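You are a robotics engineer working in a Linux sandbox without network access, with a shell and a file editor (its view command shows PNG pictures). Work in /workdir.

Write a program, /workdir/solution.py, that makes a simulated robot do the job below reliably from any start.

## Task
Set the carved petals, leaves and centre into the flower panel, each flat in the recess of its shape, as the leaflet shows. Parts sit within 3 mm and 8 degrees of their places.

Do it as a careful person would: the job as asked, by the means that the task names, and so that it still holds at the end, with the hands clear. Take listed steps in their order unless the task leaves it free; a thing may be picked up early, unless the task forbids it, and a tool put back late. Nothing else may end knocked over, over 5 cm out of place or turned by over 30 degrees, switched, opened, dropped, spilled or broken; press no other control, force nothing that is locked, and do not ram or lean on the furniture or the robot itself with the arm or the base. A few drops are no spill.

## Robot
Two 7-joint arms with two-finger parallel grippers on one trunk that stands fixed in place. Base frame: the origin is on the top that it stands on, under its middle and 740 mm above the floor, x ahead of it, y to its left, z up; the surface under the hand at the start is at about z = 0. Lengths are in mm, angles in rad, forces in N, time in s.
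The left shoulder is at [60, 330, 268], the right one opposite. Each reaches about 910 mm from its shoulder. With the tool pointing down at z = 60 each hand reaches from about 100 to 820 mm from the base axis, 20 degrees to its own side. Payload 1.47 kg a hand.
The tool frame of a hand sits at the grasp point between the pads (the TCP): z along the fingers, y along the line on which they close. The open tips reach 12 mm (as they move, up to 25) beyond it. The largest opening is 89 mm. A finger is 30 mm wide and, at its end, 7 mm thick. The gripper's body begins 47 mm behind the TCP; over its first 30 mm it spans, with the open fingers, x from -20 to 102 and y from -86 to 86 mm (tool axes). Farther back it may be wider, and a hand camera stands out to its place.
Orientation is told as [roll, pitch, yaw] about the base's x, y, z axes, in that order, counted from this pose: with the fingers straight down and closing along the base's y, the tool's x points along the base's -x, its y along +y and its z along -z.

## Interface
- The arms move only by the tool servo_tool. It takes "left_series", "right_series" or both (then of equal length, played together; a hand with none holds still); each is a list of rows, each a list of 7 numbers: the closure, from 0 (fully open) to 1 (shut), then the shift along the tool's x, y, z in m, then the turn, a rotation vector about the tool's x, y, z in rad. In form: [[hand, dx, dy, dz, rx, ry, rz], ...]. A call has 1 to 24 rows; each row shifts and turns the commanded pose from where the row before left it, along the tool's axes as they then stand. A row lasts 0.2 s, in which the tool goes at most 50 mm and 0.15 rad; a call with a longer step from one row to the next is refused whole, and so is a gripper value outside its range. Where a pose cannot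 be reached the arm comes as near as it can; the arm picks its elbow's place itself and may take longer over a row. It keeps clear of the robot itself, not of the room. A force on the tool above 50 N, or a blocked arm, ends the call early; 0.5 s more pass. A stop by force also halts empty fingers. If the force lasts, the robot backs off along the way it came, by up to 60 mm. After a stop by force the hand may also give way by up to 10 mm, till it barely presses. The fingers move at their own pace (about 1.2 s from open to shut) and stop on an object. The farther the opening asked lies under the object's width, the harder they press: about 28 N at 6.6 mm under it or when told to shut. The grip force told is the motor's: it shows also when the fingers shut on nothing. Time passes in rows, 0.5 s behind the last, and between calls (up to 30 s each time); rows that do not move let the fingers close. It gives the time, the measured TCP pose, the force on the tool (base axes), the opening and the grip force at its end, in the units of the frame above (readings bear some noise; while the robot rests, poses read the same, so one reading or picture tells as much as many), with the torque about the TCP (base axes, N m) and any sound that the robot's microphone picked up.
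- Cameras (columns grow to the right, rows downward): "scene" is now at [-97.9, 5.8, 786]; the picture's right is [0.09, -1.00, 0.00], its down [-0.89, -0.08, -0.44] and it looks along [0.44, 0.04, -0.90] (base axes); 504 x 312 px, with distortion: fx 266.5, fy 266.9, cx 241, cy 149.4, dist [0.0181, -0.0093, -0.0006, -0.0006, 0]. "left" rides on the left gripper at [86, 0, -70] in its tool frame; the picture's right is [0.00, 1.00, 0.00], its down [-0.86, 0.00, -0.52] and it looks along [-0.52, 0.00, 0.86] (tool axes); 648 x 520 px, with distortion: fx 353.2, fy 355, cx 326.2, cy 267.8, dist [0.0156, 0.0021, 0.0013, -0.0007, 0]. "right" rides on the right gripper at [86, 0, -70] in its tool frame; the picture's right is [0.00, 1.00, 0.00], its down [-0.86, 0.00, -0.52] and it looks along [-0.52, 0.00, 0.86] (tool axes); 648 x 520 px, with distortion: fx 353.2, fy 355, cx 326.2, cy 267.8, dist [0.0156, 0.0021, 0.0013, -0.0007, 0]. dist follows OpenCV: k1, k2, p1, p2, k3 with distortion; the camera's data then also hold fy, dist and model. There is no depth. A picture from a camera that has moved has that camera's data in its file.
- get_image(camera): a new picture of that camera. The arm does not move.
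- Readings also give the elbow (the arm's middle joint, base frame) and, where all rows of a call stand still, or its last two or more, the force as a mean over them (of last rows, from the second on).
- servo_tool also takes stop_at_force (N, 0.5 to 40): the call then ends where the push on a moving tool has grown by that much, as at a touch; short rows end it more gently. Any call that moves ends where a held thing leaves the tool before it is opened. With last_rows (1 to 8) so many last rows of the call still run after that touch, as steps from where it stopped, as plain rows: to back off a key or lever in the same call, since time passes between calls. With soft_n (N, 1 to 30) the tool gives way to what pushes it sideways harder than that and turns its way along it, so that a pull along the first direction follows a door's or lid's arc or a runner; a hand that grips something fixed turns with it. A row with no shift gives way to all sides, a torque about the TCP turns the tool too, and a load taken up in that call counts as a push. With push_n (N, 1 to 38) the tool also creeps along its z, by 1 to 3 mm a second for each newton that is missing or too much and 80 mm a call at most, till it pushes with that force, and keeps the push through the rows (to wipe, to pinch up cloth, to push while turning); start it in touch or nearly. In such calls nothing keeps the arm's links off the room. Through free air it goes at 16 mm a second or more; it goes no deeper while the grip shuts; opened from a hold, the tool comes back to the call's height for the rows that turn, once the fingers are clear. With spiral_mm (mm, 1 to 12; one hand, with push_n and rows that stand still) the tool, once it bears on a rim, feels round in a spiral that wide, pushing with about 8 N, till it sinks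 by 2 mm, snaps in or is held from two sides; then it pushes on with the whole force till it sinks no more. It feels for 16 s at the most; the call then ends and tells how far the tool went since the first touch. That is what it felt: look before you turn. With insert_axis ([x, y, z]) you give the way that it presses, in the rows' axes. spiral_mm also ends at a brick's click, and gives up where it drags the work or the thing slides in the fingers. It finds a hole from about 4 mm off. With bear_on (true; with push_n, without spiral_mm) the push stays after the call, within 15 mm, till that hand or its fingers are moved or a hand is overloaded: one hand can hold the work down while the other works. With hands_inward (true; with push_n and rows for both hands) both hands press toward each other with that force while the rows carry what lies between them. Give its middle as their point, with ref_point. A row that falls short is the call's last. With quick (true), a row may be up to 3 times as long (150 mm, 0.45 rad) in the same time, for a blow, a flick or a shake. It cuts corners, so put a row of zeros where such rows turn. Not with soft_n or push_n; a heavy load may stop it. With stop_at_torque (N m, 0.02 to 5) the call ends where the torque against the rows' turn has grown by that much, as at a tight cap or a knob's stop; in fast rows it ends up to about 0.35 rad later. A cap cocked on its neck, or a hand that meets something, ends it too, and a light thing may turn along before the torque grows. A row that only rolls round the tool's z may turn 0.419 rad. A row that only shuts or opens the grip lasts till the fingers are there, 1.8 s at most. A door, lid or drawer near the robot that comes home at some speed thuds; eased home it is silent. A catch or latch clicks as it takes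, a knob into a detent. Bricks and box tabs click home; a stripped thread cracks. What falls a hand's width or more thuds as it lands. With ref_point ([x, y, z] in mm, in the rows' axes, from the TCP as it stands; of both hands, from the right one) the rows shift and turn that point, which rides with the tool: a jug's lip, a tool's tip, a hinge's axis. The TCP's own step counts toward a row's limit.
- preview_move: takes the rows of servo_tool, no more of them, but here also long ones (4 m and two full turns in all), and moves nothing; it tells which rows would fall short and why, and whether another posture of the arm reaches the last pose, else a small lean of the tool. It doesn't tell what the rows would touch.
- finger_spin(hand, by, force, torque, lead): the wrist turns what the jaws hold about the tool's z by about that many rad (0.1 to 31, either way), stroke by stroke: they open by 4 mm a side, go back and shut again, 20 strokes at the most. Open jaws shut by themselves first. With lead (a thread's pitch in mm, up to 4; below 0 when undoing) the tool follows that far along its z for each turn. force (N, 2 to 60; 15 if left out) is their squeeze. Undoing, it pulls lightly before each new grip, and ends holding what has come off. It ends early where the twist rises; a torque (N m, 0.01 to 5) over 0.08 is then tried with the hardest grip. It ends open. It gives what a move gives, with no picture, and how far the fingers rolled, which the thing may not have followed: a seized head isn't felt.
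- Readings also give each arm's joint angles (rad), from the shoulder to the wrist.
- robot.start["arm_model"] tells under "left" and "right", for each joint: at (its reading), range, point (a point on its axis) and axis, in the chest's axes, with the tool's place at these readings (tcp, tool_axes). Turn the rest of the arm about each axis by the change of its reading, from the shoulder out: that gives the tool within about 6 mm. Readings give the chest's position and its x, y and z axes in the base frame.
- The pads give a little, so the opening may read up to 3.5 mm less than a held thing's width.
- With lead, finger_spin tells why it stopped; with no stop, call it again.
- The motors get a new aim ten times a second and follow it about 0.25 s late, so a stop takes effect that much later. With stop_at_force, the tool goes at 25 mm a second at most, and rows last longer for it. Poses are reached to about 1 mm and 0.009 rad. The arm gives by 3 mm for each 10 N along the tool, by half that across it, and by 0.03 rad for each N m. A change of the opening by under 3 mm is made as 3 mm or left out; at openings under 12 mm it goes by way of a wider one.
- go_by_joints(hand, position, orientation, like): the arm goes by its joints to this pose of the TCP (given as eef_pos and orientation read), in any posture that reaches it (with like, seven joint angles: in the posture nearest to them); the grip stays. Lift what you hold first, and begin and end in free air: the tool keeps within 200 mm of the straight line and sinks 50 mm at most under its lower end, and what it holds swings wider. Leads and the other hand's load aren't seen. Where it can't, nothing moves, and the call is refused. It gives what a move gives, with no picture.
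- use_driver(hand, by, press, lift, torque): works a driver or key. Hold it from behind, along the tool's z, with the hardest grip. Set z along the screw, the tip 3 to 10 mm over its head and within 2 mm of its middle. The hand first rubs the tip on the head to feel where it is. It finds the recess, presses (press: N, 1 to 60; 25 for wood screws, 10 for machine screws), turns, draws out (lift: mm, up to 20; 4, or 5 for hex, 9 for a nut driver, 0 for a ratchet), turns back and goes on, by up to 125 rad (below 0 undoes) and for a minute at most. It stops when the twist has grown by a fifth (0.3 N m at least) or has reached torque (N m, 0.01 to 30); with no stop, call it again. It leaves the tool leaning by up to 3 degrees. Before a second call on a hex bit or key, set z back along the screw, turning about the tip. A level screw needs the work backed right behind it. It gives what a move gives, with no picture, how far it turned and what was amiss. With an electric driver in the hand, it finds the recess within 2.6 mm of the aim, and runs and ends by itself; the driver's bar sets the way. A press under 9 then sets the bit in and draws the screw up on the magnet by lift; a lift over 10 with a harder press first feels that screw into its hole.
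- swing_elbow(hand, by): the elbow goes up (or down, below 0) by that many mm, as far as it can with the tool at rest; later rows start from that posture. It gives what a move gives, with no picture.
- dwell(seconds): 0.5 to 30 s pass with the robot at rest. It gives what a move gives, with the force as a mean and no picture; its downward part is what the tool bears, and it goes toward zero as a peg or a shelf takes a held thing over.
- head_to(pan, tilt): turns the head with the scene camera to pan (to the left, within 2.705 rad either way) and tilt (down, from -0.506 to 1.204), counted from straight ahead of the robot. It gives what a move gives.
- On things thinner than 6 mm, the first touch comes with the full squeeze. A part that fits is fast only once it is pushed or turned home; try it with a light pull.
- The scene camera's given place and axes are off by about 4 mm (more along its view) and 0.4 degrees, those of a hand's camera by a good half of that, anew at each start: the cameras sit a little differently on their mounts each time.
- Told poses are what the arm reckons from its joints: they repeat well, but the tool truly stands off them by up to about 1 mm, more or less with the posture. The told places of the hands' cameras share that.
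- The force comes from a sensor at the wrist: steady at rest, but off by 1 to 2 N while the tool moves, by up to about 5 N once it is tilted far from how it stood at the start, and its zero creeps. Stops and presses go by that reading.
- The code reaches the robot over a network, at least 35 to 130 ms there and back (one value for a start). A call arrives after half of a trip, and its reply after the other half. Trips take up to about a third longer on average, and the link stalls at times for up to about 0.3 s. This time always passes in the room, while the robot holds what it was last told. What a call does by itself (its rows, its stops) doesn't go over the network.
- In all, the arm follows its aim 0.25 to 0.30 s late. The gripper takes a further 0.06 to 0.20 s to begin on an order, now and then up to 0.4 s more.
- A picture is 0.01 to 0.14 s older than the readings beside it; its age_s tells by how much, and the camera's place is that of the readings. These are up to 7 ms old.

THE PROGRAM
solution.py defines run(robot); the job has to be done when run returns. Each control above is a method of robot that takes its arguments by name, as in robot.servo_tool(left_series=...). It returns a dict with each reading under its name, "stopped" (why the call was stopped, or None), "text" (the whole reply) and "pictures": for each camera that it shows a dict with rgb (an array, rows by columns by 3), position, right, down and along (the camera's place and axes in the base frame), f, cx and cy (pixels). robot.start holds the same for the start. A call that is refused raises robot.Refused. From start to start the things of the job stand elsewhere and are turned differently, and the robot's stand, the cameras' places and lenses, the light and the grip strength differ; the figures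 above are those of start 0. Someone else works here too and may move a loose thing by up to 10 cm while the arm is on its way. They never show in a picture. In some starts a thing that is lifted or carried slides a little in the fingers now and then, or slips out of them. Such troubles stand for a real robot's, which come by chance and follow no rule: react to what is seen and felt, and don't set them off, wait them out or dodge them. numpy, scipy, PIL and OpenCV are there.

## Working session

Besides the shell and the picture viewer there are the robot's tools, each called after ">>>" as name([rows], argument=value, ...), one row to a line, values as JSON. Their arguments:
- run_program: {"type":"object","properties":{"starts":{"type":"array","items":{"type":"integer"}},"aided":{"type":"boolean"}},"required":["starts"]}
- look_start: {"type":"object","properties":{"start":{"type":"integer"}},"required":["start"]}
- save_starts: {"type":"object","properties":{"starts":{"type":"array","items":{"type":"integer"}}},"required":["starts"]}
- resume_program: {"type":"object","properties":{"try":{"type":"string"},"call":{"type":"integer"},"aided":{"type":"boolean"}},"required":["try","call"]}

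Start 0 reads:
clock: 0.0
left_eef_pos: [444.2, 129.7, 260.4]
left_orientation: [0.0, 0.0, 0.0]
left_force: [0.0, 0.0, 0.0]
left_torque: [0.0, 0.0, 0.0]
left_gripper_width: 88.8
left_grasp_force: 0.0
left_joint angles: [0.988, -0.159, -0.476, 2.1, -0.079, 1.185, -2.595]
left_elbow: [80.0, 343.9, 564.9]
right_eef_pos: [480.0, -298.6, 243.7]
right_orientation: [0.0, 0.0, 0.0]
right_force: [0.0, 0.0, 0.0]
right_torque: [0.0, 0.0, 0.0]
right_gripper_width: 88.8
right_grasp_force: 0.0
right_joint angles: [1.363, -0.463, -1.127, 2.159, -0.443, 1.225, -2.704]
right_elbow: [84.0, -448.0, 539.9]
chest position: [-0.1, 0.1, 268.1]
chest axes: [[1.0, 0.0004, 0.0], [-0.0004, 1.0, 0.0], [0.0, 0.0, 1.0]]
head pan, tilt: [0.094, 1.117]
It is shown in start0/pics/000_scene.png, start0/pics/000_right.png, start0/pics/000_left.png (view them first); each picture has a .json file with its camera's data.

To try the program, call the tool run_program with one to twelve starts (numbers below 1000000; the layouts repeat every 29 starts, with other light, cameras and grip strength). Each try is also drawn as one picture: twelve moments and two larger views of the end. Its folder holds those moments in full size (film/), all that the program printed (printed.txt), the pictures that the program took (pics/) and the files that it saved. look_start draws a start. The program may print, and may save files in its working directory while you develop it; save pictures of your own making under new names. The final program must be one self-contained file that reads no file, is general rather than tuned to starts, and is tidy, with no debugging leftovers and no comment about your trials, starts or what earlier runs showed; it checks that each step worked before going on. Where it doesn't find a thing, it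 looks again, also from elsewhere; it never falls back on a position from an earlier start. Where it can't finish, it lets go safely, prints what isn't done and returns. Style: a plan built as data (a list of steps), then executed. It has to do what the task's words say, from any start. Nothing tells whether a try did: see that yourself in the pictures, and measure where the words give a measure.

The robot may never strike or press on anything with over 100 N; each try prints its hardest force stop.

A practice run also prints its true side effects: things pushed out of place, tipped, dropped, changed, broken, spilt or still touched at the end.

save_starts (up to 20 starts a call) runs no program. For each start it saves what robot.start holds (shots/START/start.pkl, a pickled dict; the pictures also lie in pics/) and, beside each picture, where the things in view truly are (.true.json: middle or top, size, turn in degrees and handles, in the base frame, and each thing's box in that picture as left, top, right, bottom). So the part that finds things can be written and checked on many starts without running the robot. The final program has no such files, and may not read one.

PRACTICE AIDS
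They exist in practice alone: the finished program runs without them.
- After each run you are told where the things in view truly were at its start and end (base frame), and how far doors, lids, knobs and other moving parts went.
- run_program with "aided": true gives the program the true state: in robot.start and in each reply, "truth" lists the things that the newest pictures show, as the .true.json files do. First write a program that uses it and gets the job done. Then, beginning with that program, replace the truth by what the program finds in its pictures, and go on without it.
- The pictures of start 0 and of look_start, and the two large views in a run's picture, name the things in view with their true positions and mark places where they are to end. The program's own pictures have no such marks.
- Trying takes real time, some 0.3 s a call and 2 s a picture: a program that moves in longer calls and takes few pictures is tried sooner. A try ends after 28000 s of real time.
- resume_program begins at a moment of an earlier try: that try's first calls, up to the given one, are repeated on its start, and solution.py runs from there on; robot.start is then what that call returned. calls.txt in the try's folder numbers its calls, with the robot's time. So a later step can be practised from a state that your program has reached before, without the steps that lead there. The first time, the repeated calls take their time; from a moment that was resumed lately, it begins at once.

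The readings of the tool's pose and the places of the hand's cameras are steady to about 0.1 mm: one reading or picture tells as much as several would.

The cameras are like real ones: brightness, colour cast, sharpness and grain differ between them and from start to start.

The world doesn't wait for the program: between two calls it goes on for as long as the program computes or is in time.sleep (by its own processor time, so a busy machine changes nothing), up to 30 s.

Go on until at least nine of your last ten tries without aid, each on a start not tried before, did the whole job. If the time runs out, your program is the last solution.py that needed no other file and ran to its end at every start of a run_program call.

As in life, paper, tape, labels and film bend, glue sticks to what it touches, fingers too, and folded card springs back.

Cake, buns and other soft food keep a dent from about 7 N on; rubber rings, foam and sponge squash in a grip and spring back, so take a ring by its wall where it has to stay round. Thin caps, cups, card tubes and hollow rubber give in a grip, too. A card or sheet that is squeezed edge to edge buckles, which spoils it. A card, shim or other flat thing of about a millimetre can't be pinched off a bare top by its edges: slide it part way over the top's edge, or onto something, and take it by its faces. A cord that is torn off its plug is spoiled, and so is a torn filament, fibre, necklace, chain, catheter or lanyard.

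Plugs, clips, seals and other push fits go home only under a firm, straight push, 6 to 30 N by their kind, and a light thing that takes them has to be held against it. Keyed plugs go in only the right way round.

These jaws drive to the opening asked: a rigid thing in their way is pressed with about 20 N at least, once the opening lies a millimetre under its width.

```bash
cd /workdir; ls -laR . | head -50; for f in start0/pics/*.json; do echo $f; cat $f; echo; done; nproc; python3 -V
```

```text
.:
total 16
drwxr-xr-x  4 agent agent 4096 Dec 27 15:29 .
drwxr-xr-x 22 root  root  4096 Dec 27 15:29 ..
drwxr-xr-x  2 agent agent 4096 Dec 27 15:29 pics
drwxr-xr-x  3 agent agent 4096 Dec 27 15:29 start0

./pics:
total 8
drwxr-xr-x 2 agent agent 4096 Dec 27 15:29 .
drwxr-xr-x 4 agent agent 4096 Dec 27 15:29 ..

./start0:
total 12
drwxr-xr-x 3 agent agent 4096 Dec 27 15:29 .
drwxr-xr-x 4 agent agent 4096 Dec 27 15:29 ..
drwxr-xr-x 2 agent agent 4096 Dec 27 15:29 pics

./start0/pics:
total 1188
drwxr-xr-x 2 agent agent   4096 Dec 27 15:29 .
drwxr-xr-x 3 agent agent   4096 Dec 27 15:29 ..
-rw-r--r-- 1 agent agent    270 Jan  1  1970 000_left.json
-rw-r--r-- 1 agent agent 493947 Jan  1  1970 000_left.png
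-rw-r--r-- 1 agent agent    272 Jan  1  1970 000_right.json
-rw-r--r-- 1 agent agent 411192 Jan  1  1970 000_right.png
-rw-r--r-- 1 agent agent    270 Jan  1  1970 000_scene.json
-rw-r--r-- 1 agent agent 284958 Jan  1  1970 000_scene.png
start0/pics/000_left.json
{"position": [358.3, 130.1, 330.8], "right": [-0.0019, 1.0, 0.0004], "down": [0.8573, 0.0013, 0.5148], "along": [0.5148, 0.0013, -0.8573], "f": 353.2, "cx": 326.2, "cy": 267.8, "fy": 355.0, "dist": [0.0156, 0.0021, 0.0013, -0.0007, 0], "model": "radial", "age_s": 0.031}
start0/pics/000_right.json
{"position": [394.0, -299.2, 313.1], "right": [-0.0017, 1.0, -0.0001], "down": [0.8574, 0.0015, 0.5147], "along": [0.5147, 0.0009, -0.8574], "f": 353.2, "cx": 326.2, "cy": 267.8, "fy": 355.0, "dist": [0.0156, 0.0021, 0.0013, -0.0007, 0], "model": "radial", "age_s": 0.046}
start0/pics/000_scene.json
{"position": [-97.9, 5.8, 786.0], "right": [0.0944, -0.9955, 0.0], "down": [-0.8949, -0.0849, -0.438], "along": [0.4361, 0.0414, -0.899], "f": 266.5, "cx": 241.0, "cy": 149.4, "fy": 266.9, "dist": [0.0181, -0.0093, -0.0006, -0.0006, 0], "model": "radial", "age_s": 0.03}
2
Python 3.13.15
```

View /workdir/start0/pics/000_scene.png

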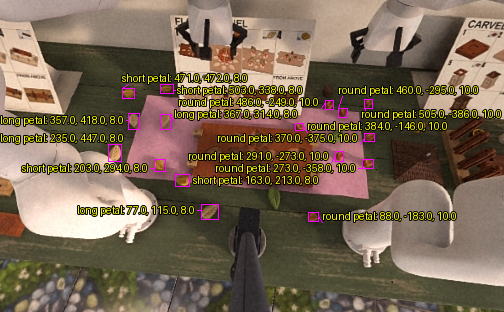

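View /workdir/start0/pics/000_right.png

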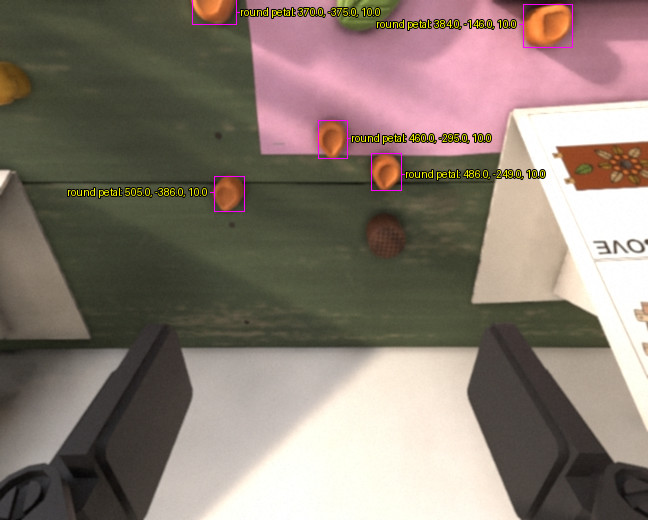

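View /workdir/start0/pics/000_left.png

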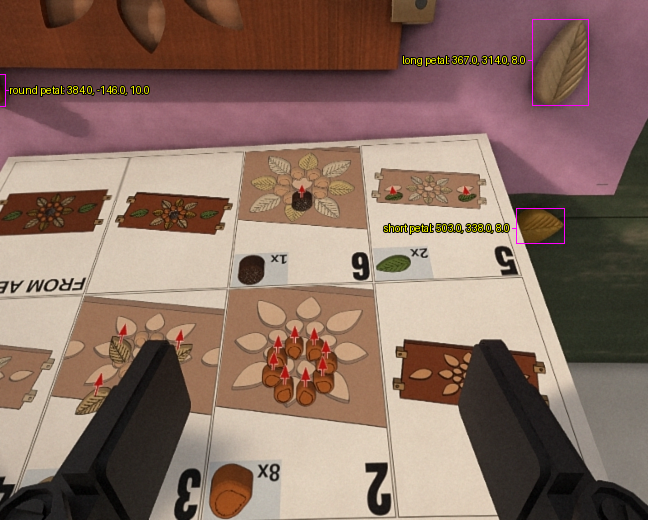

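>>> save_starts(starts=[0,1,2,3,4,5,6,7,8,9,10,11,12,13,14,15,16,17,18,19])

```text
shots/0: start.pkl, pics/000_scene.true.json, pics/000_right.true.json, pics/000_left.true.json
shots/1: start.pkl, pics/000_scene.true.json, pics/000_right.true.json, pics/000_left.true.json
shots/2: start.pkl, pics/000_scene.true.json, pics/000_right.true.json, pics/000_left.true.json
shots/3: start.pkl, pics/000_scene.true.json, pics/000_right.true.json, pics/000_left.true.json
shots/4: start.pkl, pics/000_scene.true.json, pics/000_right.true.json, pics/000_left.true.json
shots/5: start.pkl, pics/000_scene.true.json, pics/000_right.true.json, pics/000_left.true.json
shots/6: start.pkl, pics/000_scene.true.json, pics/000_right.true.json, pics/000_left.true.json
shots/7: start.pkl, pics/000_scene.true.json, pics/000_right.true.json, pics/000_left.true.json
shots/8: start.pkl, pics/000_scene.true.json, pics/000_right.true.json, pics/000_left.true.json
shots/9: start.pkl, pics/000_scene.true.json, pics/000_right.true.json, pics/000_left.true.json
shots/10: start.pkl, pics/000_scene.true.json, pics/000_right.true.json, pics/000_left.true.json
shots/11: start.pkl, pics/000_scene.true.json, pics/000_right.true.json, pics/000_left.true.json
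shots/12: start.pkl, pics/000_scene.true.json, pics/000_right.true.json, pics/000_left.true.json
shots/13: start.pkl, pics/000_scene.true.json, pics/000_right.true.json, pics/000_left.true.json
shots/14: start.pkl, pics/000_scene.true.json, pics/000_right.true.json, pics/000_left.true.json
shots/15: start.pkl, pics/000_scene.true.json, pics/000_right.true.json, pics/000_left.true.json
shots/16: start.pkl, pics/000_scene.true.json, pics/000_right.true.json, pics/000_left.true.json
shots/17: start.pkl, pics/000_scene.true.json, pics/000_right.true.json, pics/000_left.true.json
shots/18: start.pkl, pics/000_scene.true.json, pics/000_right.true.json, pics/000_left.true.json
shots/19: start.pkl, pics/000_scene.true.json, pics/000_right.true.json, pics/000_left.true.json
```

>>> look_start(start=1)

```text
clock: 0.0
left_eef_pos: [380.4, 93.1, 305.9]
left_orientation: [0.0, 0.0, 0.0]
left_force: [0.0, 0.0, 0.0]
left_torque: [0.0, 0.0, 0.0]
left_gripper_width: 88.8
left_grasp_force: 0.1
left_joint angles: [0.761, -0.274, -0.108, 2.1, -0.031, 1.316, -2.477]
left_elbow: [43.0, 353.9, 564.1]
right_eef_pos: [405.0, -223.8, 303.1]
right_orientation: [0.0, 0.0, 0.0]
right_force: [0.0, 0.0, 0.0]
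right_torque: [0.0, 0.0, 0.0]
right_gripper_width: 88.8
right_grasp_force: 0.2
right_joint angles: [1.356, -0.644, -0.801, 2.194, -0.45, 1.442, -2.414]
right_elbow: [65.9, -481.0, 524.2]
chest position: [0.1, 0.1, 267.9]
chest axes: [[1.0, 0.0004, 0.0], [-0.0004, 1.0, 0.0], [0.0, 0.0, 1.0]]
pictures: runs/002_start1/pics/000_scene.png, runs/002_start1/pics/000_right.png, runs/002_start1/pics/000_left.png
```

```bash
cd /workdir; ls shots/0 shots/0/pics; cat shots/0/pics/000_scene.true.json; echo; cat shots/0/pics/000_left.true.json; python3 -c "
import pickle
d=pickle.load(open('shots/0/start.pkl','rb'))
for k,v in d.items():
    if k=='pictures':
        for c,p in v.items(): print(c,{a:(b if a!='rgb' else b.shape) for a,b in p.items()})
    else: print(k,':',v)
"
```

```text
shots/0:
pics
start.pkl

shots/0/pics:
000_left.json
000_left.png
000_left.true.json
000_right.json
000_right.png
000_right.true.json
000_scene.json
000_scene.png
000_scene.true.json
{"time_s": 0.0, "things": [{"name": "round petal", "centre": [505.0, -386.0, 10.0], "size": [26.0, 23.0, 21.0], "yaw": 164.0, "tilt": 0, "foot_top_z": [0.0, 21.0], "box": [364, 99, 372, 108]}, {"name": "round petal", "centre": [370.0, -375.0, 10.0], "size": [26.0, 23.0, 21.0], "yaw": -71.0, "tilt": 0, "foot_top_z": [0.0, 21.0], "box": [364, 133, 374, 141]}, {"name": "round petal", "centre": [291.0, -273.0, 10.0], "size": [26.0, 23.0, 21.0], "yaw": 165.0, "tilt": 0, "foot_top_z": [0.0, 21.0], "box": [335, 151, 343, 161]}, {"name": "round petal", "centre": [384.0, -146.0, 10.0], "size": [26.0, 23.0, 21.0], "yaw": 59.0, "tilt": 0, "foot_top_z": [0.0, 21.0], "box": [295, 123, 303, 130]}, {"name": "round petal", "centre": [273.0, -358.0, 10.0], "size": [26.0, 23.0, 21.0], "yaw": 59.0, "tilt": 0, "foot_top_z": [0.0, 21.0],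 "box": [362, 159, 373, 168]}, {"name": "round petal", "centre": [88.0, -183.0, 10.0], "size": [26.0, 23.0, 21.0], "yaw": 59.0, "tilt": 0, "foot_top_z": [0.0, 21.0], "box": [308, 212, 318, 221]}, {"name": "round petal", "centre": [460.0, -295.0, 10.0], "size": [26.0, 23.0, 21.0], "yaw": -177.0, "tilt": 0, "foot_top_z": [0.0, 21.0], "box": [338, 108, 347, 117]}, {"name": "round petal", "centre": [486.0, -249.0, 10.0], "size": [26.0, 23.0, 21.0], "yaw": 176.0, "tilt": 0, "foot_top_z": [0.0, 21.0], "box": [325, 100, 333, 109]}, {"name": "long petal", "centre": [77.0, 115.0, 8.0], "size": [56.0, 32.0, 17.0], "yaw": -46.0, "tilt": 0, "foot_top_z": [0.0, 17.0], "box": [201, 204, 218, 219]}, {"name": "long petal", "centre": [235.0, 447.0, 8.0], "size": [56.0, 32.0, 17.0], "yaw": 2.0, "tilt": 0, "foot_top_z": [0.0, 17.0], "box": [108, 144, 121, 161]}, {"name": "long petal", "centre": [357.0, 418.0, 8.0], "size": [56.0, 32.0, 17.0], "yaw": -155.0, "tilt": 0, "foot_top_z": [0.0, 17.0], "box": [128, 113, 139, 129]}, {"name": "long petal", "centre": [367.0, 314.0, 8.0], "size": [56.0, 32.0, 17.0], "yaw": 177.0, "tilt": 0, "foot_top_z": [0.0, 17.0], "box": [160, 114, 170, 129]}, {"name": "short petal", "centre": [503.0, 338.0, 8.0], "size": [42.0, 32.0, 17.0], "yaw": 98.0, "tilt": 0, "foot_top_z": [0.0, 17.0], "box": [160, 84, 173, 93]}, {"name": "short petal", "centre": [471.0, 472.0, 8.0], "size": [42.0, 32.0, 17.0], "yaw": 92.0, "tilt": 0, "foot_top_z": [0.0, 17.0], "box": [122, 88, 134, 98]}, {"name": "short petal", "centre": [163.0, 213.0, 8.0], "size": [42.0, 32.0, 17.0], "yaw": 103.0, "tilt": 0, "foot_top_z": [0.0, 17.0], "box": [175, 174, 189, 186]}, {"name": "short petal", "centre": [203.0, 294.0, 8.0], "size": [42.0, 32.0, 17.0], "yaw": -126.0, "tilt": 0, "foot_top_z": [0.0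, 17.0], "box": [154, 159, 165, 171]}]}
{"time_s": 0.0, "things": [{"name": "round petal", "centre": [505.0, -386.0, 10.0], "size": [26.0, 23.0, 21.0], "yaw": 164.0, "tilt": 0, "foot_top_z": [0.0, 21.0]}, {"name": "round petal", "centre": [370.0, -375.0, 10.0], "size": [26.0, 23.0, 21.0], "yaw": -71.0, "tilt": 0, "foot_top_z": [0.0, 21.0]}, {"name": "round petal", "centre": [291.0, -273.0, 10.0], "size": [26.0, 23.0, 21.0], "yaw": 165.0, "tilt": 0, "foot_top_z": [0.0, 21.0]}, {"name": "round petal", "centre": [384.0, -146.0, 10.0], "size": [26.0, 23.0, 21.0], "yaw": 59.0, "tilt": 0, "foot_top_z": [0.0, 21.0], "box": [-12, 74, 5, 106]}, {"name": "round petal", "centre": [273.0, -358.0, 10.0], "size": [26.0, 23.0, 21.0], "yaw": 59.0, "tilt": 0, "foot_top_z": [0.0, 21.0]}, {"name": "round petal", "centre": [88.0, -183.0, 10.0], "size": [26.0, 23.0, 21.0], "yaw": 59.0, "tilt": 0, "foot_top_z": [0.0, 21.0]}, {"name": "round petal", "centre": [460.0, -295.0, 10.0], "size": [26.0, 23.0, 21.0], "yaw": -177.0, "tilt": 0, "foot_top_z": [0.0, 21.0]}, {"name": "round petal", "centre": [486.0, -249.0, 10.0], "size": [26.0, 23.0, 21.0], "yaw": 176.0, "tilt": 0, "foot_top_z": [0.0, 21.0]}, {"name": "long petal", "centre": [77.0, 115.0, 8.0], "size": [56.0, 32.0, 17.0], "yaw": -46.0, "tilt": 0, "foot_top_z": [0.0, 17.0]}, {"name": "long petal", "centre": [235.0, 447.0, 8.0], "size": [56.0, 32.0, 17.0], "yaw": 2.0, "tilt": 0, "foot_top_z": [0.0, 17.0]}, {"name": "long petal", "centre": [357.0, 418.0, 8.0], "size": [56.0, 32.0, 17.0], "yaw": -155.0, "tilt": 0, "foot_top_z": [0.0, 17.0]}, {"name": "long petal", "centre": [367.0, 314.0, 8.0], "size": [56.0, 32.0, 17.0], "yaw": 177.0, "tilt": 0, "foot_top_z": [0.0, 17.0], "box": [532, 19, 588, 105]}, {"name": "short petal", "centre": [503.0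, 338.0, 8.0], "size": [42.0, 32.0, 17.0], "yaw": 98.0, "tilt": 0, "foot_top_z": [0.0, 17.0], "box": [516, 208, 564, 243]}, {"name": "short petal", "centre": [471.0, 472.0, 8.0], "size": [42.0, 32.0, 17.0], "yaw": 92.0, "tilt": 0, "foot_top_z": [0.0, 17.0]}, {"name": "short petal", "centre": [163.0, 213.0, 8.0], "size": [42.0, 32.0, 17.0], "yaw": 103.0, "tilt": 0, "foot_top_z": [0.0, 17.0]}, {"name": "short petal", "centre": [203.0, 294.0, 8.0], "size": [42.0, 32.0, 17.0], "yaw": -126.0, "tilt": 0, "foot_top_z": [0.0, 17.0]}]}stopped : None
text : clock: 0.0
left_eef_pos: [444.2, 129.7, 260.4]
left_orientation: [0.0, 0.0, 0.0]
left_force: [0.0, 0.0, 0.0]
left_torque: [0.0, 0.0, 0.0]
left_gripper_width: 88.8
left_grasp_force: 0.0
left_joint angles: [0.988, -0.159, -0.476, 2.1, -0.079, 1.185, -2.595]
left_elbow: [80.0, 343.9, 564.9]
right_eef_pos: [480.0, -298.6, 243.7]
right_orientation: [0.0, 0.0, 0.0]
right_force: [0.0, 0.0, 0.0]
right_torque: [0.0, 0.0, 0.0]
right_gripper_width: 88.8
right_grasp_force: 0.0
right_joint angles: [1.363, -0.463, -1.127, 2.159, -0.443, 1.225, -2.704]
right_elbow: [84.0, -448.0, 539.9]
chest position: [-0.1, 0.1, 268.1]
chest axes: [[1.0, 0.0004, 0.0], [-0.0004, 1.0, 0.0], [0.0, 0.0, 1.0]]
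head pan, tilt: [0.094, 1.117]
clock : 0.0
left_eef_pos : [444.2, 129.7, 260.4]
left_orientation : [0.0, 0.0, 0.0]
left_force : [0.0, 0.0, 0.0]
left_torque : [0.0, 0.0, 0.0]
left_gripper_width : 88.8
left_grasp_force : 0.0
left_joint angles : [0.988, -0.159, -0.476, 2.1, -0.079, 1.185, -2.595]
left_elbow : [80.0, 343.9, 564.9]
right_eef_pos : [480.0, -298.6, 243.7]
right_orientation : [0.0, 0.0, 0.0]
right_force : [0.0, 0.0, 0.0]
right_torque : [0.0, 0.0, 0.0]
right_gripper_width : 88.8
right_grasp_force : 0.0
right_joint angles : [1.363, -0.463, -1.127, 2.159, -0.443, 1.225, -2.704]
right_elbow : [84.0, -448.0, 539.9]
chest position : [-0.1, 0.1, 268.1]
chest axes : [[1.0, 0.0004, 0.0], [-0.0004, 1.0, 0.0], [0.0, 0.0, 1.0]]
head pan, tilt : [0.094, 1.117]
scene {'position': array([-97.9,   5.8, 786. ]), 'right': array([ 0.0944, -0.9955,  0.    ]), 'down': array([-0.8949, -0.0849, -0.438 ]), 'along': array([ 0.4361,  0.0414, -0.899 ]), 'f': 266.5, 'cx': 241.0, 'cy': 149.4, 'fy': 266.9, 'dist': array([ 0.0181, -0.0093, -0.0006, -0.0006,  0.    ]), 'model': 'radial', 'age_s': 0.03, 'rgb': (312, 504, 3)}
right {'position': array([ 394. , -299.2,  313.1]), 'right': array([-1.7e-03,  1.0e+00, -1.0e-04]), 'down': array([0.8574, 0.0015, 0.5147]), 'along': array([ 0.5147,  0.0009, -0.8574]), 'f': 353.2, 'cx': 326.2, 'cy': 267.8, 'fy': 355.0, 'dist': array([ 0.0156,  0.0021,  0.0013, -0.0007,  0.    ]), 'model': 'radial', 'age_s': 0.046, 'rgb': (520, 648, 3)}
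left {'position': array([358.3, 130.1, 330.8]), 'right': array([-1.9e-03,  1.0e+00,  4.0e-04]), 'down': array([0.8573, 0.0013, 0.5148]), 'along': array([ 0.5148,  0.0013, -0.8573]), 'f': 353.2, 'cx': 326.2, 'cy': 267.8, 'fy': 355.0, 'dist': array([ 0.0156,  0.0021,  0.0013, -0.0007,  0.    ]), 'model': 'radial', 'age_s': 0.031, 'rgb': (520, 648, 3)}
arm_model : {'left': {'at': [0.98716, -0.15917, -0.47665, 2.09963, -0.07871, 1.1849, -2.59618], 'range': [[-3.05433, 3.05433], [-2.02458, 2.05949], [-3.05433, 3.05433], [-0.05236, 3.15905], [-3.05433, 3.05433], [-1.65806, 3.10669], [-3.05433, 3.05433]], 'point': [[60.0, 330.0, 0.0], [60.0, 330.0, 0.0], [34.4, 368.7, 289.3], [79.9, 343.6, 296.7], [379.2, 169.1, 239.3], [379.2, 169.1, 239.3], [444.1, 129.7, 142.3]], 'axis': [[0.0, 0.0, -1.0], [0.8344, 0.5511, 0.0], [0.0873, -0.1322, -0.9874], [0.4919, 0.8676, -0.0727], [-0.792, 0.4805, 0.3766], [0.5187, 0.8549, 0.0001], [0.0001, -0.0002, 1.0]], 'slides': [False, False, False, False, False, False, False], 'tcp': [444.1, 129.7, -7.5], 'tool_axes': [[-1.0, -0.0001, 0.0001], [-0.0001, 1.0, 0.0002], [-0.0001, 0.0002, -1.0]]}, 'right': {'at': [1.36258, -0.46181, -1.12783, 2.15915, -0.44244, 1.22592, -2.70369], 'range': [[-3.05433, 3.05433], [-2.02458, 2.05949], [-3.05433, 3.05433], [-0.05236, 3.15905], [-3.05433, 3.05433], [-1.65806, 3.10669], [-3.05433, 3.05433]], 'point': [[60.0, -330.0, 0.0], [60.0, -330.0, 0.0], [33.0, -457.8, 262.3], [83.6, -447.8, 272.4], [411.0, -331.2, 222.5], [411.0, -331.2, 222.5], [479.9, -299.0, 125.6]], 'axis': [[0.0, 0.0, 1.0], [-0.9784, 0.2067, 0.0], [-0.0921, -0.436, 0.8952], [-0.2522, 0.8799, 0.4026], [0.8524, 0.399, -0.338], [-0.424, 0.9056, -0.0004], [0.0003, -0.0003, -1.0]], 'slides': [False, False, False, False, False, False, False], 'tcp': [479.9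, -299.0, -24.2], 'tool_axes': [[-1.0, 0.0, -0.0003], [0.0, 1.0, -0.0003], [0.0003, -0.0003, -1.0]]}}
```

View /workdir/runs/002_start1/pics/000_scene.png

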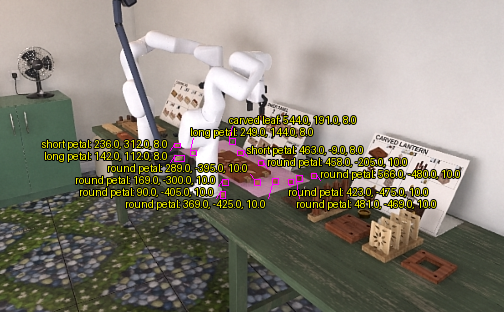

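>>> save_starts(starts=[20,21,22,23,24,25,26,27,28,29,30,31,32,33,34,35,36,37,38,39])

```text
shots/20: start.pkl, pics/000_scene.true.json, pics/000_right.true.json, pics/000_left.true.json
shots/21: start.pkl, pics/000_scene.true.json, pics/000_right.true.json, pics/000_left.true.json
shots/22: start.pkl, pics/000_scene.true.json, pics/000_right.true.json, pics/000_left.true.json
shots/23: start.pkl, pics/000_scene.true.json, pics/000_right.true.json, pics/000_left.true.json
shots/24: start.pkl, pics/000_scene.true.json, pics/000_right.true.json, pics/000_left.true.json
shots/25: start.pkl, pics/000_scene.true.json, pics/000_right.true.json, pics/000_left.true.json
shots/26: start.pkl, pics/000_scene.true.json, pics/000_right.true.json, pics/000_left.true.json
shots/27: start.pkl, pics/000_scene.true.json, pics/000_right.true.json, pics/000_left.true.json
shots/28: start.pkl, pics/000_scene.true.json, pics/000_right.true.json, pics/000_left.true.json
shots/29: start.pkl, pics/000_scene.true.json, pics/000_right.true.json, pics/000_left.true.json
shots/30: start.pkl, pics/000_scene.true.json, pics/000_right.true.json, pics/000_left.true.json
shots/31: start.pkl, pics/000_scene.true.json, pics/000_right.true.json, pics/000_left.true.json
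shots/32: start.pkl, pics/000_scene.true.json, pics/000_right.true.json, pics/000_left.true.json
shots/33: start.pkl, pics/000_scene.true.json, pics/000_right.true.json, pics/000_left.true.json
shots/34: start.pkl, pics/000_scene.true.json, pics/000_right.true.json, pics/000_left.true.json
shots/35: start.pkl, pics/000_scene.true.json, pics/000_right.true.json, pics/000_left.true.json
shots/36: start.pkl, pics/000_scene.true.json, pics/000_right.true.json, pics/000_left.true.json
shots/37: start.pkl, pics/000_scene.true.json, pics/000_right.true.json, pics/000_left.true.json
shots/38: start.pkl, pics/000_scene.true.json, pics/000_right.true.json, pics/000_left.true.json
shots/39: start.pkl, pics/000_scene.true.json, pics/000_right.true.json, pics/000_left.true.json
```

```bash
cd /workdir; mkdir -p dev; cat > dev/ov.py <<'E'
import pickle, numpy as np, cv2, json,sys
ims=[]
for s in range(40):
    d=pickle.load(open(f'shots/{s}/start.pkl','rb'))
    p=d['pictures']
    print(s, list(p.keys()), 'head' , d.get('head pan, tilt'), 'scene', p['scene']['position'], p['scene']['along'], p['scene']['rgb'].shape, p['scene']['f'], '| hand', p['left']['rgb'].shape, p['left']['f'], p['left']['model'],p['left']['dist'], np.round(p['left']['position']-d['left_eef_pos'],1), p['left']['along'], d['left_eef_pos'], d['right_eef_pos'], d['chest position'])
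E
python3 dev/ov.py
```

```text
0 ['scene', 'right', 'left'] head [0.094, 1.117] scene [-97.9   5.8 786. ] [ 0.4361  0.0414 -0.899 ] (312, 504, 3) 266.5 | hand (520, 648, 3) 353.2 radial [ 0.0156  0.0021  0.0013 -0.0007  0.    ] [-85.9   0.4  70.4] [ 0.5148  0.0013 -0.8573] [444.2, 129.7, 260.4] [480.0, -298.6, 243.7] [-0.1, 0.1, 268.1]
1 ['scene', 'right', 'left'] head None scene [ -828.8 -1857.7   823.3] [ 0.5392  0.7742 -0.3316] (312, 504, 3) 430.4 | hand (520, 648, 3) 353.2 radial [ 0.0156  0.0021  0.0013 -0.0007  0.    ] [-85.5   0.6  70.4] [ 5.182e-01  8.000e-04 -8.552e-01] [380.4, 93.1, 305.9] [405.0, -223.8, 303.1] [0.1, 0.1, 267.9]
2 ['scene', 'right', 'left'] head None scene [-124.8  -73.4 1032.9] [ 0.3789  0.0593 -0.9235] (312, 504, 3) 401.0 | hand (520, 648, 3) 353.2 radial [ 0.0156  0.0021  0.0013 -0.0007  0.    ] [-85.4  -0.6  70.3] [ 0.516   0.0012 -0.8566] [377.5, 267.4, 306.6] [384.1, -73.9, 283.9] [-0.1, -0.2, 268.1]
3 ['scene', 'right', 'left'] head None scene [-393.2 -569.6  670.6] [ 0.6261  0.5517 -0.551 ] (312, 504, 3) 419.0 | hand (520, 648, 3) 353.2 radial [ 0.0156  0.0021  0.0013 -0.0007  0.    ] [-86.4  -0.2  69.4] [ 5.172e-01  6.000e-04 -8.559e-01] [425.8, 182.1, 253.0] [410.4, -214.3, 278.6] [0.1, 0.0, 268.0]
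4 ['scene', 'right', 'left'] head None scene [ -23.2  248.9 1173.6] [ 0.2793 -0.2112 -0.9367] (312, 504, 3) 430.4 | hand (520, 648, 3) 353.2 radial [ 0.0156  0.0021  0.0013 -0.0007  0.    ] [-85.8  -0.5  70.5] [ 5.179e-01 -2.000e-04 -8.554e-01] [307.9, 644.7, 272.9] [377.1, -105.2, 336.2] [0.0, -0.1, 268.0]
5 ['scene', 'right', 'left'] head None scene [  63.5 -935.8  581.4] [ 0.2426  0.8386 -0.4877] (312, 504, 3) 398.1 | hand (520, 648, 3) 353.2 radial [ 0.0156  0.0021  0.0013 -0.0007  0.    ] [-86.1  -0.4  70.4] [ 0.5171 -0.0011 -0.8559] [369.9, 278.6, 351.3] [380.1, -94.2, 338.9] [0.1, -0.1, 267.7]
6 ['scene', 'right', 'left'] head None scene [ -10.4 -239.5 1118.1] [ 0.3041  0.1885 -0.9338] (312, 504, 3) 413.4 | hand (520, 648, 3) 353.2 radial [ 0.0156  0.0021  0.0013 -0.0007  0.    ] [-86.1  -0.1  70.3] [ 5.181e-01  4.000e-04 -8.553e-01] [435.1, 158.6, 290.5] [562.5, -337.1, 256.3] [0.0, 0.1, 268.1]
7 ['scene', 'right', 'left'] head None scene [  36.6 -812.6  641.4] [ 0.3968  0.7187 -0.5709] (312, 504, 3) 417.5 | hand (520, 648, 3) 353.2 radial [ 0.0156  0.0021  0.0013 -0.0007  0.    ] [-86.1  -0.1  70.1] [ 5.196e-01 -7.000e-04 -8.544e-01] [419.9, 195.0, 293.1] [349.1, -177.5, 341.7] [0.0, -0.1, 268.0]
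8 ['scene', 'right', 'left'] head None scene [ 84.8 881.4 466. ] [ 0.3611 -0.8366 -0.4119] (312, 504, 3) 399.8 | hand (520, 648, 3) 353.2 radial [ 0.0156  0.0021  0.0013 -0.0007  0.    ] [-86.2   0.5  70.7] [ 5.165e-01  1.000e-04 -8.563e-01] [389.3, 49.0, 302.3] [467.5, -281.4, 248.2] [0.0, 0.0, 268.0]
9 ['scene', 'right', 'left'] head None scene [ -29.4  -83.7 1105.4] [ 0.2384  0.024  -0.9709] (312, 504, 3) 365.0 | hand (520, 648, 3) 353.2 radial [ 0.0156  0.0021  0.0013 -0.0007  0.    ] [-86.4  -0.3  70.4] [ 0.5188 -0.0016 -0.8549] [390.2, 35.6, 330.3] [429.5, -339.5, 250.2] [0.1, -0.1, 268.0]
10 ['scene', 'right', 'left'] head None scene [-278.8 -412.3  875.5] [ 0.5257  0.4232 -0.7379] (312, 504, 3) 430.4 | hand (520, 648, 3) 353.2 radial [ 0.0156  0.0021  0.0013 -0.0007  0.    ] [-85.3  -0.1  70.3] [ 5.168e-01 -2.000e-04 -8.561e-01] [449.7, 109.3, 242.4] [458.2, -274.6, 256.3] [-0.1, 0.1, 268.2]
11 ['scene', 'right', 'left'] head None scene [ -754.9 -1346.5  1138.8] [ 0.5083  0.6518 -0.5629] (312, 504, 3) 430.4 | hand (520, 648, 3) 353.2 radial [ 0.0156  0.0021  0.0013 -0.0007  0.    ] [-86.1  -0.4  70.2] [ 0.517   0.0025 -0.8561] [463.1, -7.6, 351.1] [120.6, -725.8, 313.7] [0.1, -0.2, 268.0]
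12 ['scene', 'right', 'left'] head None scene [  18.3 -872.8  573.4] [ 0.2619  0.8388 -0.4773] (312, 504, 3) 411.0 | hand (520, 648, 3) 353.2 radial [ 0.0156  0.0021  0.0013 -0.0007  0.    ] [-86.1   0.2  70. ] [ 0.521   0.0044 -0.8536] [389.2, 251.7, 312.7] [380.6, -91.5, 287.9] [-0.0, 0.2, 268.0]
13 ['scene', 'right', 'left'] head [0.098, 1.094] scene [-96.2   6.2 787.3] [ 0.456   0.0449 -0.8889] (312, 504, 3) 263.9 | hand (520, 648, 3) 353.2 radial [ 0.0156  0.0021  0.0013 -0.0007  0.    ] [-85.4  -0.2  70.4] [ 0.519  -0.0021 -0.8548] [362.3, 147.3, 338.0] [361.1, -151.3, 342.4] [-0.0, 0.1, 268.2]
14 ['scene', 'right', 'left'] head None scene [-144.6 -348.7  964.5] [ 0.4044  0.3787 -0.8325] (312, 504, 3) 430.4 | hand (520, 648, 3) 353.2 radial [ 0.0156  0.0021  0.0013 -0.0007  0.    ] [-85.1   0.   70.5] [ 0.5174  0.0018 -0.8557] [424.7, 184.5, 300.8] [409.1, -217.3, 277.1] [-0.1, 0.1, 268.1]
15 ['scene', 'right', 'left'] head None scene [-555.6 -856.5  870. ] [ 0.6072  0.5659 -0.5578] (312, 504, 3) 430.4 | hand (520, 648, 3) 353.2 radial [ 0.0156  0.0021  0.0013 -0.0007  0.    ] [-85.9  -0.6  70.6] [ 0.5164  0.0017 -0.8563] [450.2, 106.7, 243.5] [478.1, -423.5, 324.8] [-0.1, -0.0, 268.1]
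16 ['scene', 'right', 'left'] head None scene [ -408.4 -1359.8  1139.1] [ 0.3847  0.6991 -0.6027] (312, 504, 3) 430.4 | hand (520, 648, 3) 353.2 radial [ 0.0156  0.0021  0.0013 -0.0007  0.    ] [-86.2   0.2  70.5] [ 5.171e-01  5.000e-04 -8.560e-01] [501.5, 49.2, 350.4] [402.5, -400.2, 307.1] [0.0, -0.1, 267.7]
17 ['scene', 'right', 'left'] head None scene [ -411.3 -1257.4  1302.2] [ 0.3577  0.6404 -0.6796] (312, 504, 3) 430.4 | hand (520, 648, 3) 353.2 radial [ 0.0156  0.0021  0.0013 -0.0007  0.    ] [-86.2  -0.7  70.7] [ 5.183e-01  3.000e-04 -8.552e-01] [556.3, 27.2, 278.5] [419.6, -436.7, 245.1] [0.1, -0.1, 268.0]
18 ['scene', 'right', 'left'] head [-0.141, 1.063] scene [-94.5  -9.4 789.4] [ 0.481  -0.0684 -0.8741] (312, 504, 3) 204.0 | hand (520, 648, 3) 353.2 radial [ 0.0156  0.0021  0.0013 -0.0007  0.    ] [-86.   -0.5  70.4] [ 5.156e-01  3.000e-04 -8.569e-01] [389.0, 42.1, 328.8] [391.8, -244.8, 299.1] [-0.1, 0.1, 267.8]
19 ['scene', 'right', 'left'] head None scene [ -69.2 -850.6  340.5] [ 0.5369  0.8006 -0.2661] (312, 504, 3) 415.9 | hand (520, 648, 3) 353.2 radial [ 0.0156  0.0021  0.0013 -0.0007  0.    ] [-86.1  -0.4  70.1] [ 5.171e-01 -8.000e-04 -8.559e-01] [445.6, 124.7, 290.0] [357.5, -159.4, 332.8] [-0.1, 0.0, 268.0]
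20 ['scene', 'right', 'left'] head None scene [ 66.9 781.2 698.5] [ 0.3132 -0.6763 -0.6667] (312, 504, 3) 335.3 | hand (520, 648, 3) 353.2 radial [ 0.0156  0.0021  0.0013 -0.0007  0.    ] [-86.2  -0.3  70.3] [ 0.5188  0.0013 -0.8549] [411.1, 212.8, 291.7] [427.0, -177.1, 267.0] [0.1, -0.1, 268.0]
21 ['scene', 'right', 'left'] head None scene [ -44.9 -389.6  915.2] [ 0.3834  0.3892 -0.8376] (312, 504, 3) 341.8 | hand (520, 648, 3) 353.2 radial [ 0.0156  0.0021  0.0013 -0.0007  0.    ] [-85.9  -0.8  70.5] [ 5.181e-01  4.000e-04 -8.553e-01] [378.3, 102.3, 319.5] [395.9, -240.1, 339.7] [0.0, -0.1, 268.0]
22 ['scene', 'right', 'left'] head None scene [  20.1 -178.1 1064.5] [ 0.2782  0.1354 -0.951 ] (312, 504, 3) 418.6 | hand (520, 648, 3) 353.2 radial [ 0.0156  0.0021  0.0013 -0.0007  0.    ] [-85.3   0.3  70.6] [ 0.5173 -0.0011 -0.8558] [375.1, 110.8, 329.4] [424.7, -183.4, 291.5] [0.0, 0.1, 268.1]
23 ['scene', 'right', 'left'] head None scene [  133.4 -1008.4   433.2] [ 0.2325  0.9011 -0.366 ] (312, 504, 3) 415.6 | hand (520, 648, 3) 353.2 radial [ 0.0156  0.0021  0.0013 -0.0007  0.    ] [-86.    0.1  70.4] [ 5.168e-01 -4.000e-04 -8.562e-01] [380.3, 93.3, 347.3] [346.4, -183.0, 349.7] [-0.1, -0.0, 268.0]
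24 ['scene', 'right', 'left'] head None scene [  75.1 -896.2  345.3] [ 0.3749  0.8957 -0.2391] (312, 504, 3) 430.4 | hand (520, 648, 3) 353.2 radial [ 0.0156  0.0021  0.0013 -0.0007  0.    ] [-85.6  -0.5  70.6] [ 5.174e-01 -3.000e-04 -8.558e-01] [434.9, 159.8, 257.6] [370.8, -126.9, 343.1] [0.1, -0.0, 268.0]
25 ['scene', 'right', 'left'] head None scene [ -584.5 -2060.5   685.6] [ 0.3529  0.9015 -0.2505] (312, 504, 3) 430.4 | hand (520, 648, 3) 353.2 radial [ 0.0156  0.0021  0.0013 -0.0007  0.    ] [-85.6   0.3  70.7] [ 0.5168  0.0013 -0.8561] [460.8, 44.1, 254.3] [448.0, -290.6, 269.6] [-0.1, 0.1, 268.1]
26 ['scene', 'right', 'left'] head None scene [-124.9 -447.1  940.7] [ 0.3334  0.4784 -0.8124] (312, 504, 3) 347.2 | hand (520, 648, 3) 353.2 radial [ 0.0156  0.0021  0.0013 -0.0007  0.    ] [-85.7  -0.5  70.4] [ 0.5164  0.001  -0.8564] [445.3, 127.0, 273.6] [374.2, -271.6, 298.7] [-0.1, -0.0, 268.0]
27 ['scene', 'right', 'left'] head None scene [-251.5  -35.6 1418.1] [ 0.3601  0.022  -0.9327] (312, 504, 3) 430.4 | hand (520, 648, 3) 353.2 radial [ 0.0156  0.0021  0.0013 -0.0007  0.    ] [-85.5  -0.5  70.6] [ 5.175e-01  5.000e-04 -8.557e-01] [437.3, 150.9, 274.9] [441.0, -141.0, 267.2] [0.1, -0.2, 268.0]
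28 ['scene', 'right', 'left'] head None scene [ -32.4  -49.8 1038.4] [ 0.3504 -0.0314 -0.9361] (312, 504, 3) 430.4 | hand (520, 648, 3) 353.2 radial [ 0.0156  0.0021  0.0013 -0.0007  0.    ] [-85.9  -0.6  70.5] [ 0.5166  0.0018 -0.8563] [369.9, 128.3, 332.3] [378.9, -266.0, 351.4] [0.1, 0.1, 268.1]
29 ['scene', 'right', 'left'] head None scene [ -37.5 -159.5 1161.9] [ 0.2869  0.1317 -0.9489] (312, 504, 3) 430.4 | hand (520, 648, 3) 353.2 radial [ 0.0156  0.0021  0.0013 -0.0007  0.    ] [-85.   -0.1  70.5] [ 5.166e-01 -4.000e-04 -8.562e-01] [385.3, 70.2, 339.7] [359.5, -291.2, 333.1] [0.0, 0.1, 267.8]
30 ['scene', 'right', 'left'] head None scene [-1021.9 -2372.6  1103.5] [ 0.4928  0.7933 -0.3575] (312, 504, 3) 430.4 | hand (520, 648, 3) 353.2 radial [ 0.0156  0.0021  0.0013 -0.0007  0.    ] [-85.9   0.4  70.6] [ 5.162e-01 -1.000e-04 -8.565e-01] [373.9, 115.0, 350.4] [404.2, -225.7, 329.4] [0.1, 0.1, 268.0]
31 ['scene', 'right', 'left'] head None scene [-169.7  519.7  831.3] [ 0.5227 -0.5076 -0.6849] (312, 504, 3) 396.8 | hand (520, 648, 3) 353.2 radial [ 0.0156  0.0021  0.0013 -0.0007  0.    ] [-86.   -0.5  70.4] [ 5.174e-01 -6.000e-04 -8.557e-01] [379.7, 264.8, 351.1] [488.0, -89.7, 348.6] [-0.2, -0.0, 268.1]
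32 ['scene', 'right', 'left'] head None scene [ -71.5 -186.6 1110.5] [ 0.3554  0.1664 -0.9198] (312, 504, 3) 430.4 | hand (520, 648, 3) 353.2 radial [ 0.0156  0.0021  0.0013 -0.0007  0.    ] [-86.1  -0.4  70.8] [ 5.177e-01  8.000e-04 -8.556e-01] [424.9, 183.5, 290.0] [420.8, -192.7, 287.9] [-0.2, 0.1, 268.0]
33 ['scene', 'right', 'left'] head None scene [  90.3 -890.6  363. ] [ 0.348   0.8984 -0.2678] (312, 504, 3) 430.4 | hand (520, 648, 3) 353.2 radial [ 0.0156  0.0021  0.0013 -0.0007  0.    ] [-85.5   0.7  70.4] [ 5.182e-01 -2.000e-04 -8.552e-01] [408.8, 216.8, 320.5] [380.1, -94.9, 337.3] [0.1, 0.2, 267.9]
34 ['scene', 'right', 'left'] head None scene [  36.  -929.8  579.3] [ 0.2706  0.8311 -0.4859] (312, 504, 3) 399.4 | hand (520, 648, 3) 353.2 radial [ 0.0156  0.0021  0.0013 -0.0007  0.    ] [-85.4   0.3  70.2] [ 0.5185  0.001  -0.8551] [394.9, 241.0, 269.6] [383.7, -78.2, 309.7] [0.0, 0.1, 268.1]
35 ['scene', 'right', 'left'] head None scene [  5.2 917.5 441.7] [ 0.2898 -0.89   -0.3521] (312, 504, 3) 430.4 | hand (520, 648, 3) 353.2 radial [ 0.0156  0.0021  0.0013 -0.0007  0.    ] [-86.    0.   70.9] [ 0.5159  0.0028 -0.8566] [442.1, 135.2, 251.0] [419.1, -196.6, 275.6] [0.2, 0.1, 267.7]
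36 ['scene', 'right', 'left'] head None scene [ -22.6   54.1 1112.3] [ 0.2048 -0.0857 -0.975 ] (312, 504, 3) 306.6 | hand (520, 648, 3) 353.2 radial [ 0.0156  0.0021  0.0013 -0.0007  0.    ] [-86.    0.3  70.3] [ 0.5178  0.0014 -0.8555] [430.8, 169.4, 245.9] [345.6, -184.0, 331.1] [-0.2, 0.1, 268.1]
37 ['scene', 'right', 'left'] head None scene [ -84.9 -386.4  956.1] [ 0.4014  0.3223 -0.8573] (312, 504, 3) 430.4 | hand (520, 648, 3) 353.2 radial [ 0.0156  0.0021  0.0013 -0.0007  0.    ] [-85.3   0.   70.3] [ 0.5186  0.0017 -0.855 ] [381.1, 91.8, 299.6] [382.1, -260.1, 350.9] [-0.1, 0.0, 268.0]
38 ['scene', 'right', 'left'] head None scene [-163.1  285.4  962.6] [ 0.3548 -0.3091 -0.8824] (312, 504, 3) 295.9 | hand (520, 648, 3) 353.2 radial [ 0.0156  0.0021  0.0013 -0.0007  0.    ] [-85.3  -0.2  70.6] [ 5.176e-01  7.000e-04 -8.556e-01] [389.8, 38.7, 316.2] [357.3, -293.7, 337.4] [-0.1, 0.1, 267.9]
39 ['scene', 'right', 'left'] head None scene [ -20.8   56.7 1108.8] [ 0.1803 -0.0372 -0.9829] (312, 504, 3) 334.7 | hand (520, 648, 3) 353.2 radial [ 0.0156  0.0021  0.0013 -0.0007  0.    ] [-86.   -0.4  70.7] [ 0.5164  0.0009 -0.8564] [440.3, 142.6, 245.6] [353.0, -170.0, 343.6] [-0.1, -0.2, 268.0]
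```

```bash
cd /workdir; cat > dev/mont.py <<'E'
import pickle, numpy as np, cv2, json,sys
def mont(ims,cols):
    h,w=ims[0].shape[:2]
    rows=(len(ims)+cols-1)//cols
    M=np.zeros((rows*h,cols*w,3),np.uint8)
    for i,im in enumerate(ims): M[i//cols*h:i//cols*h+h,i%cols*w:i%cols*w+w]=im
    return M
if __name__=='__main__':
  for k,rg in enumerate([range(0,15),range(15,30)]):
    ims=[]
    for s in rg:
        d=pickle.load(open(f'shots/{s}/start.pkl','rb'))
        im=d['pictures']['scene']['rgb'][:,:,::-1].copy()
        cv2.putText(im,str(s),(5,20),0,0.7,(0,255,255),2)
        ims.append(im)
    cv2.imwrite(f'dev/scenes{k}.png',mont(ims,3))
E
python3 dev/mont.py
```

```text
(no output)
```

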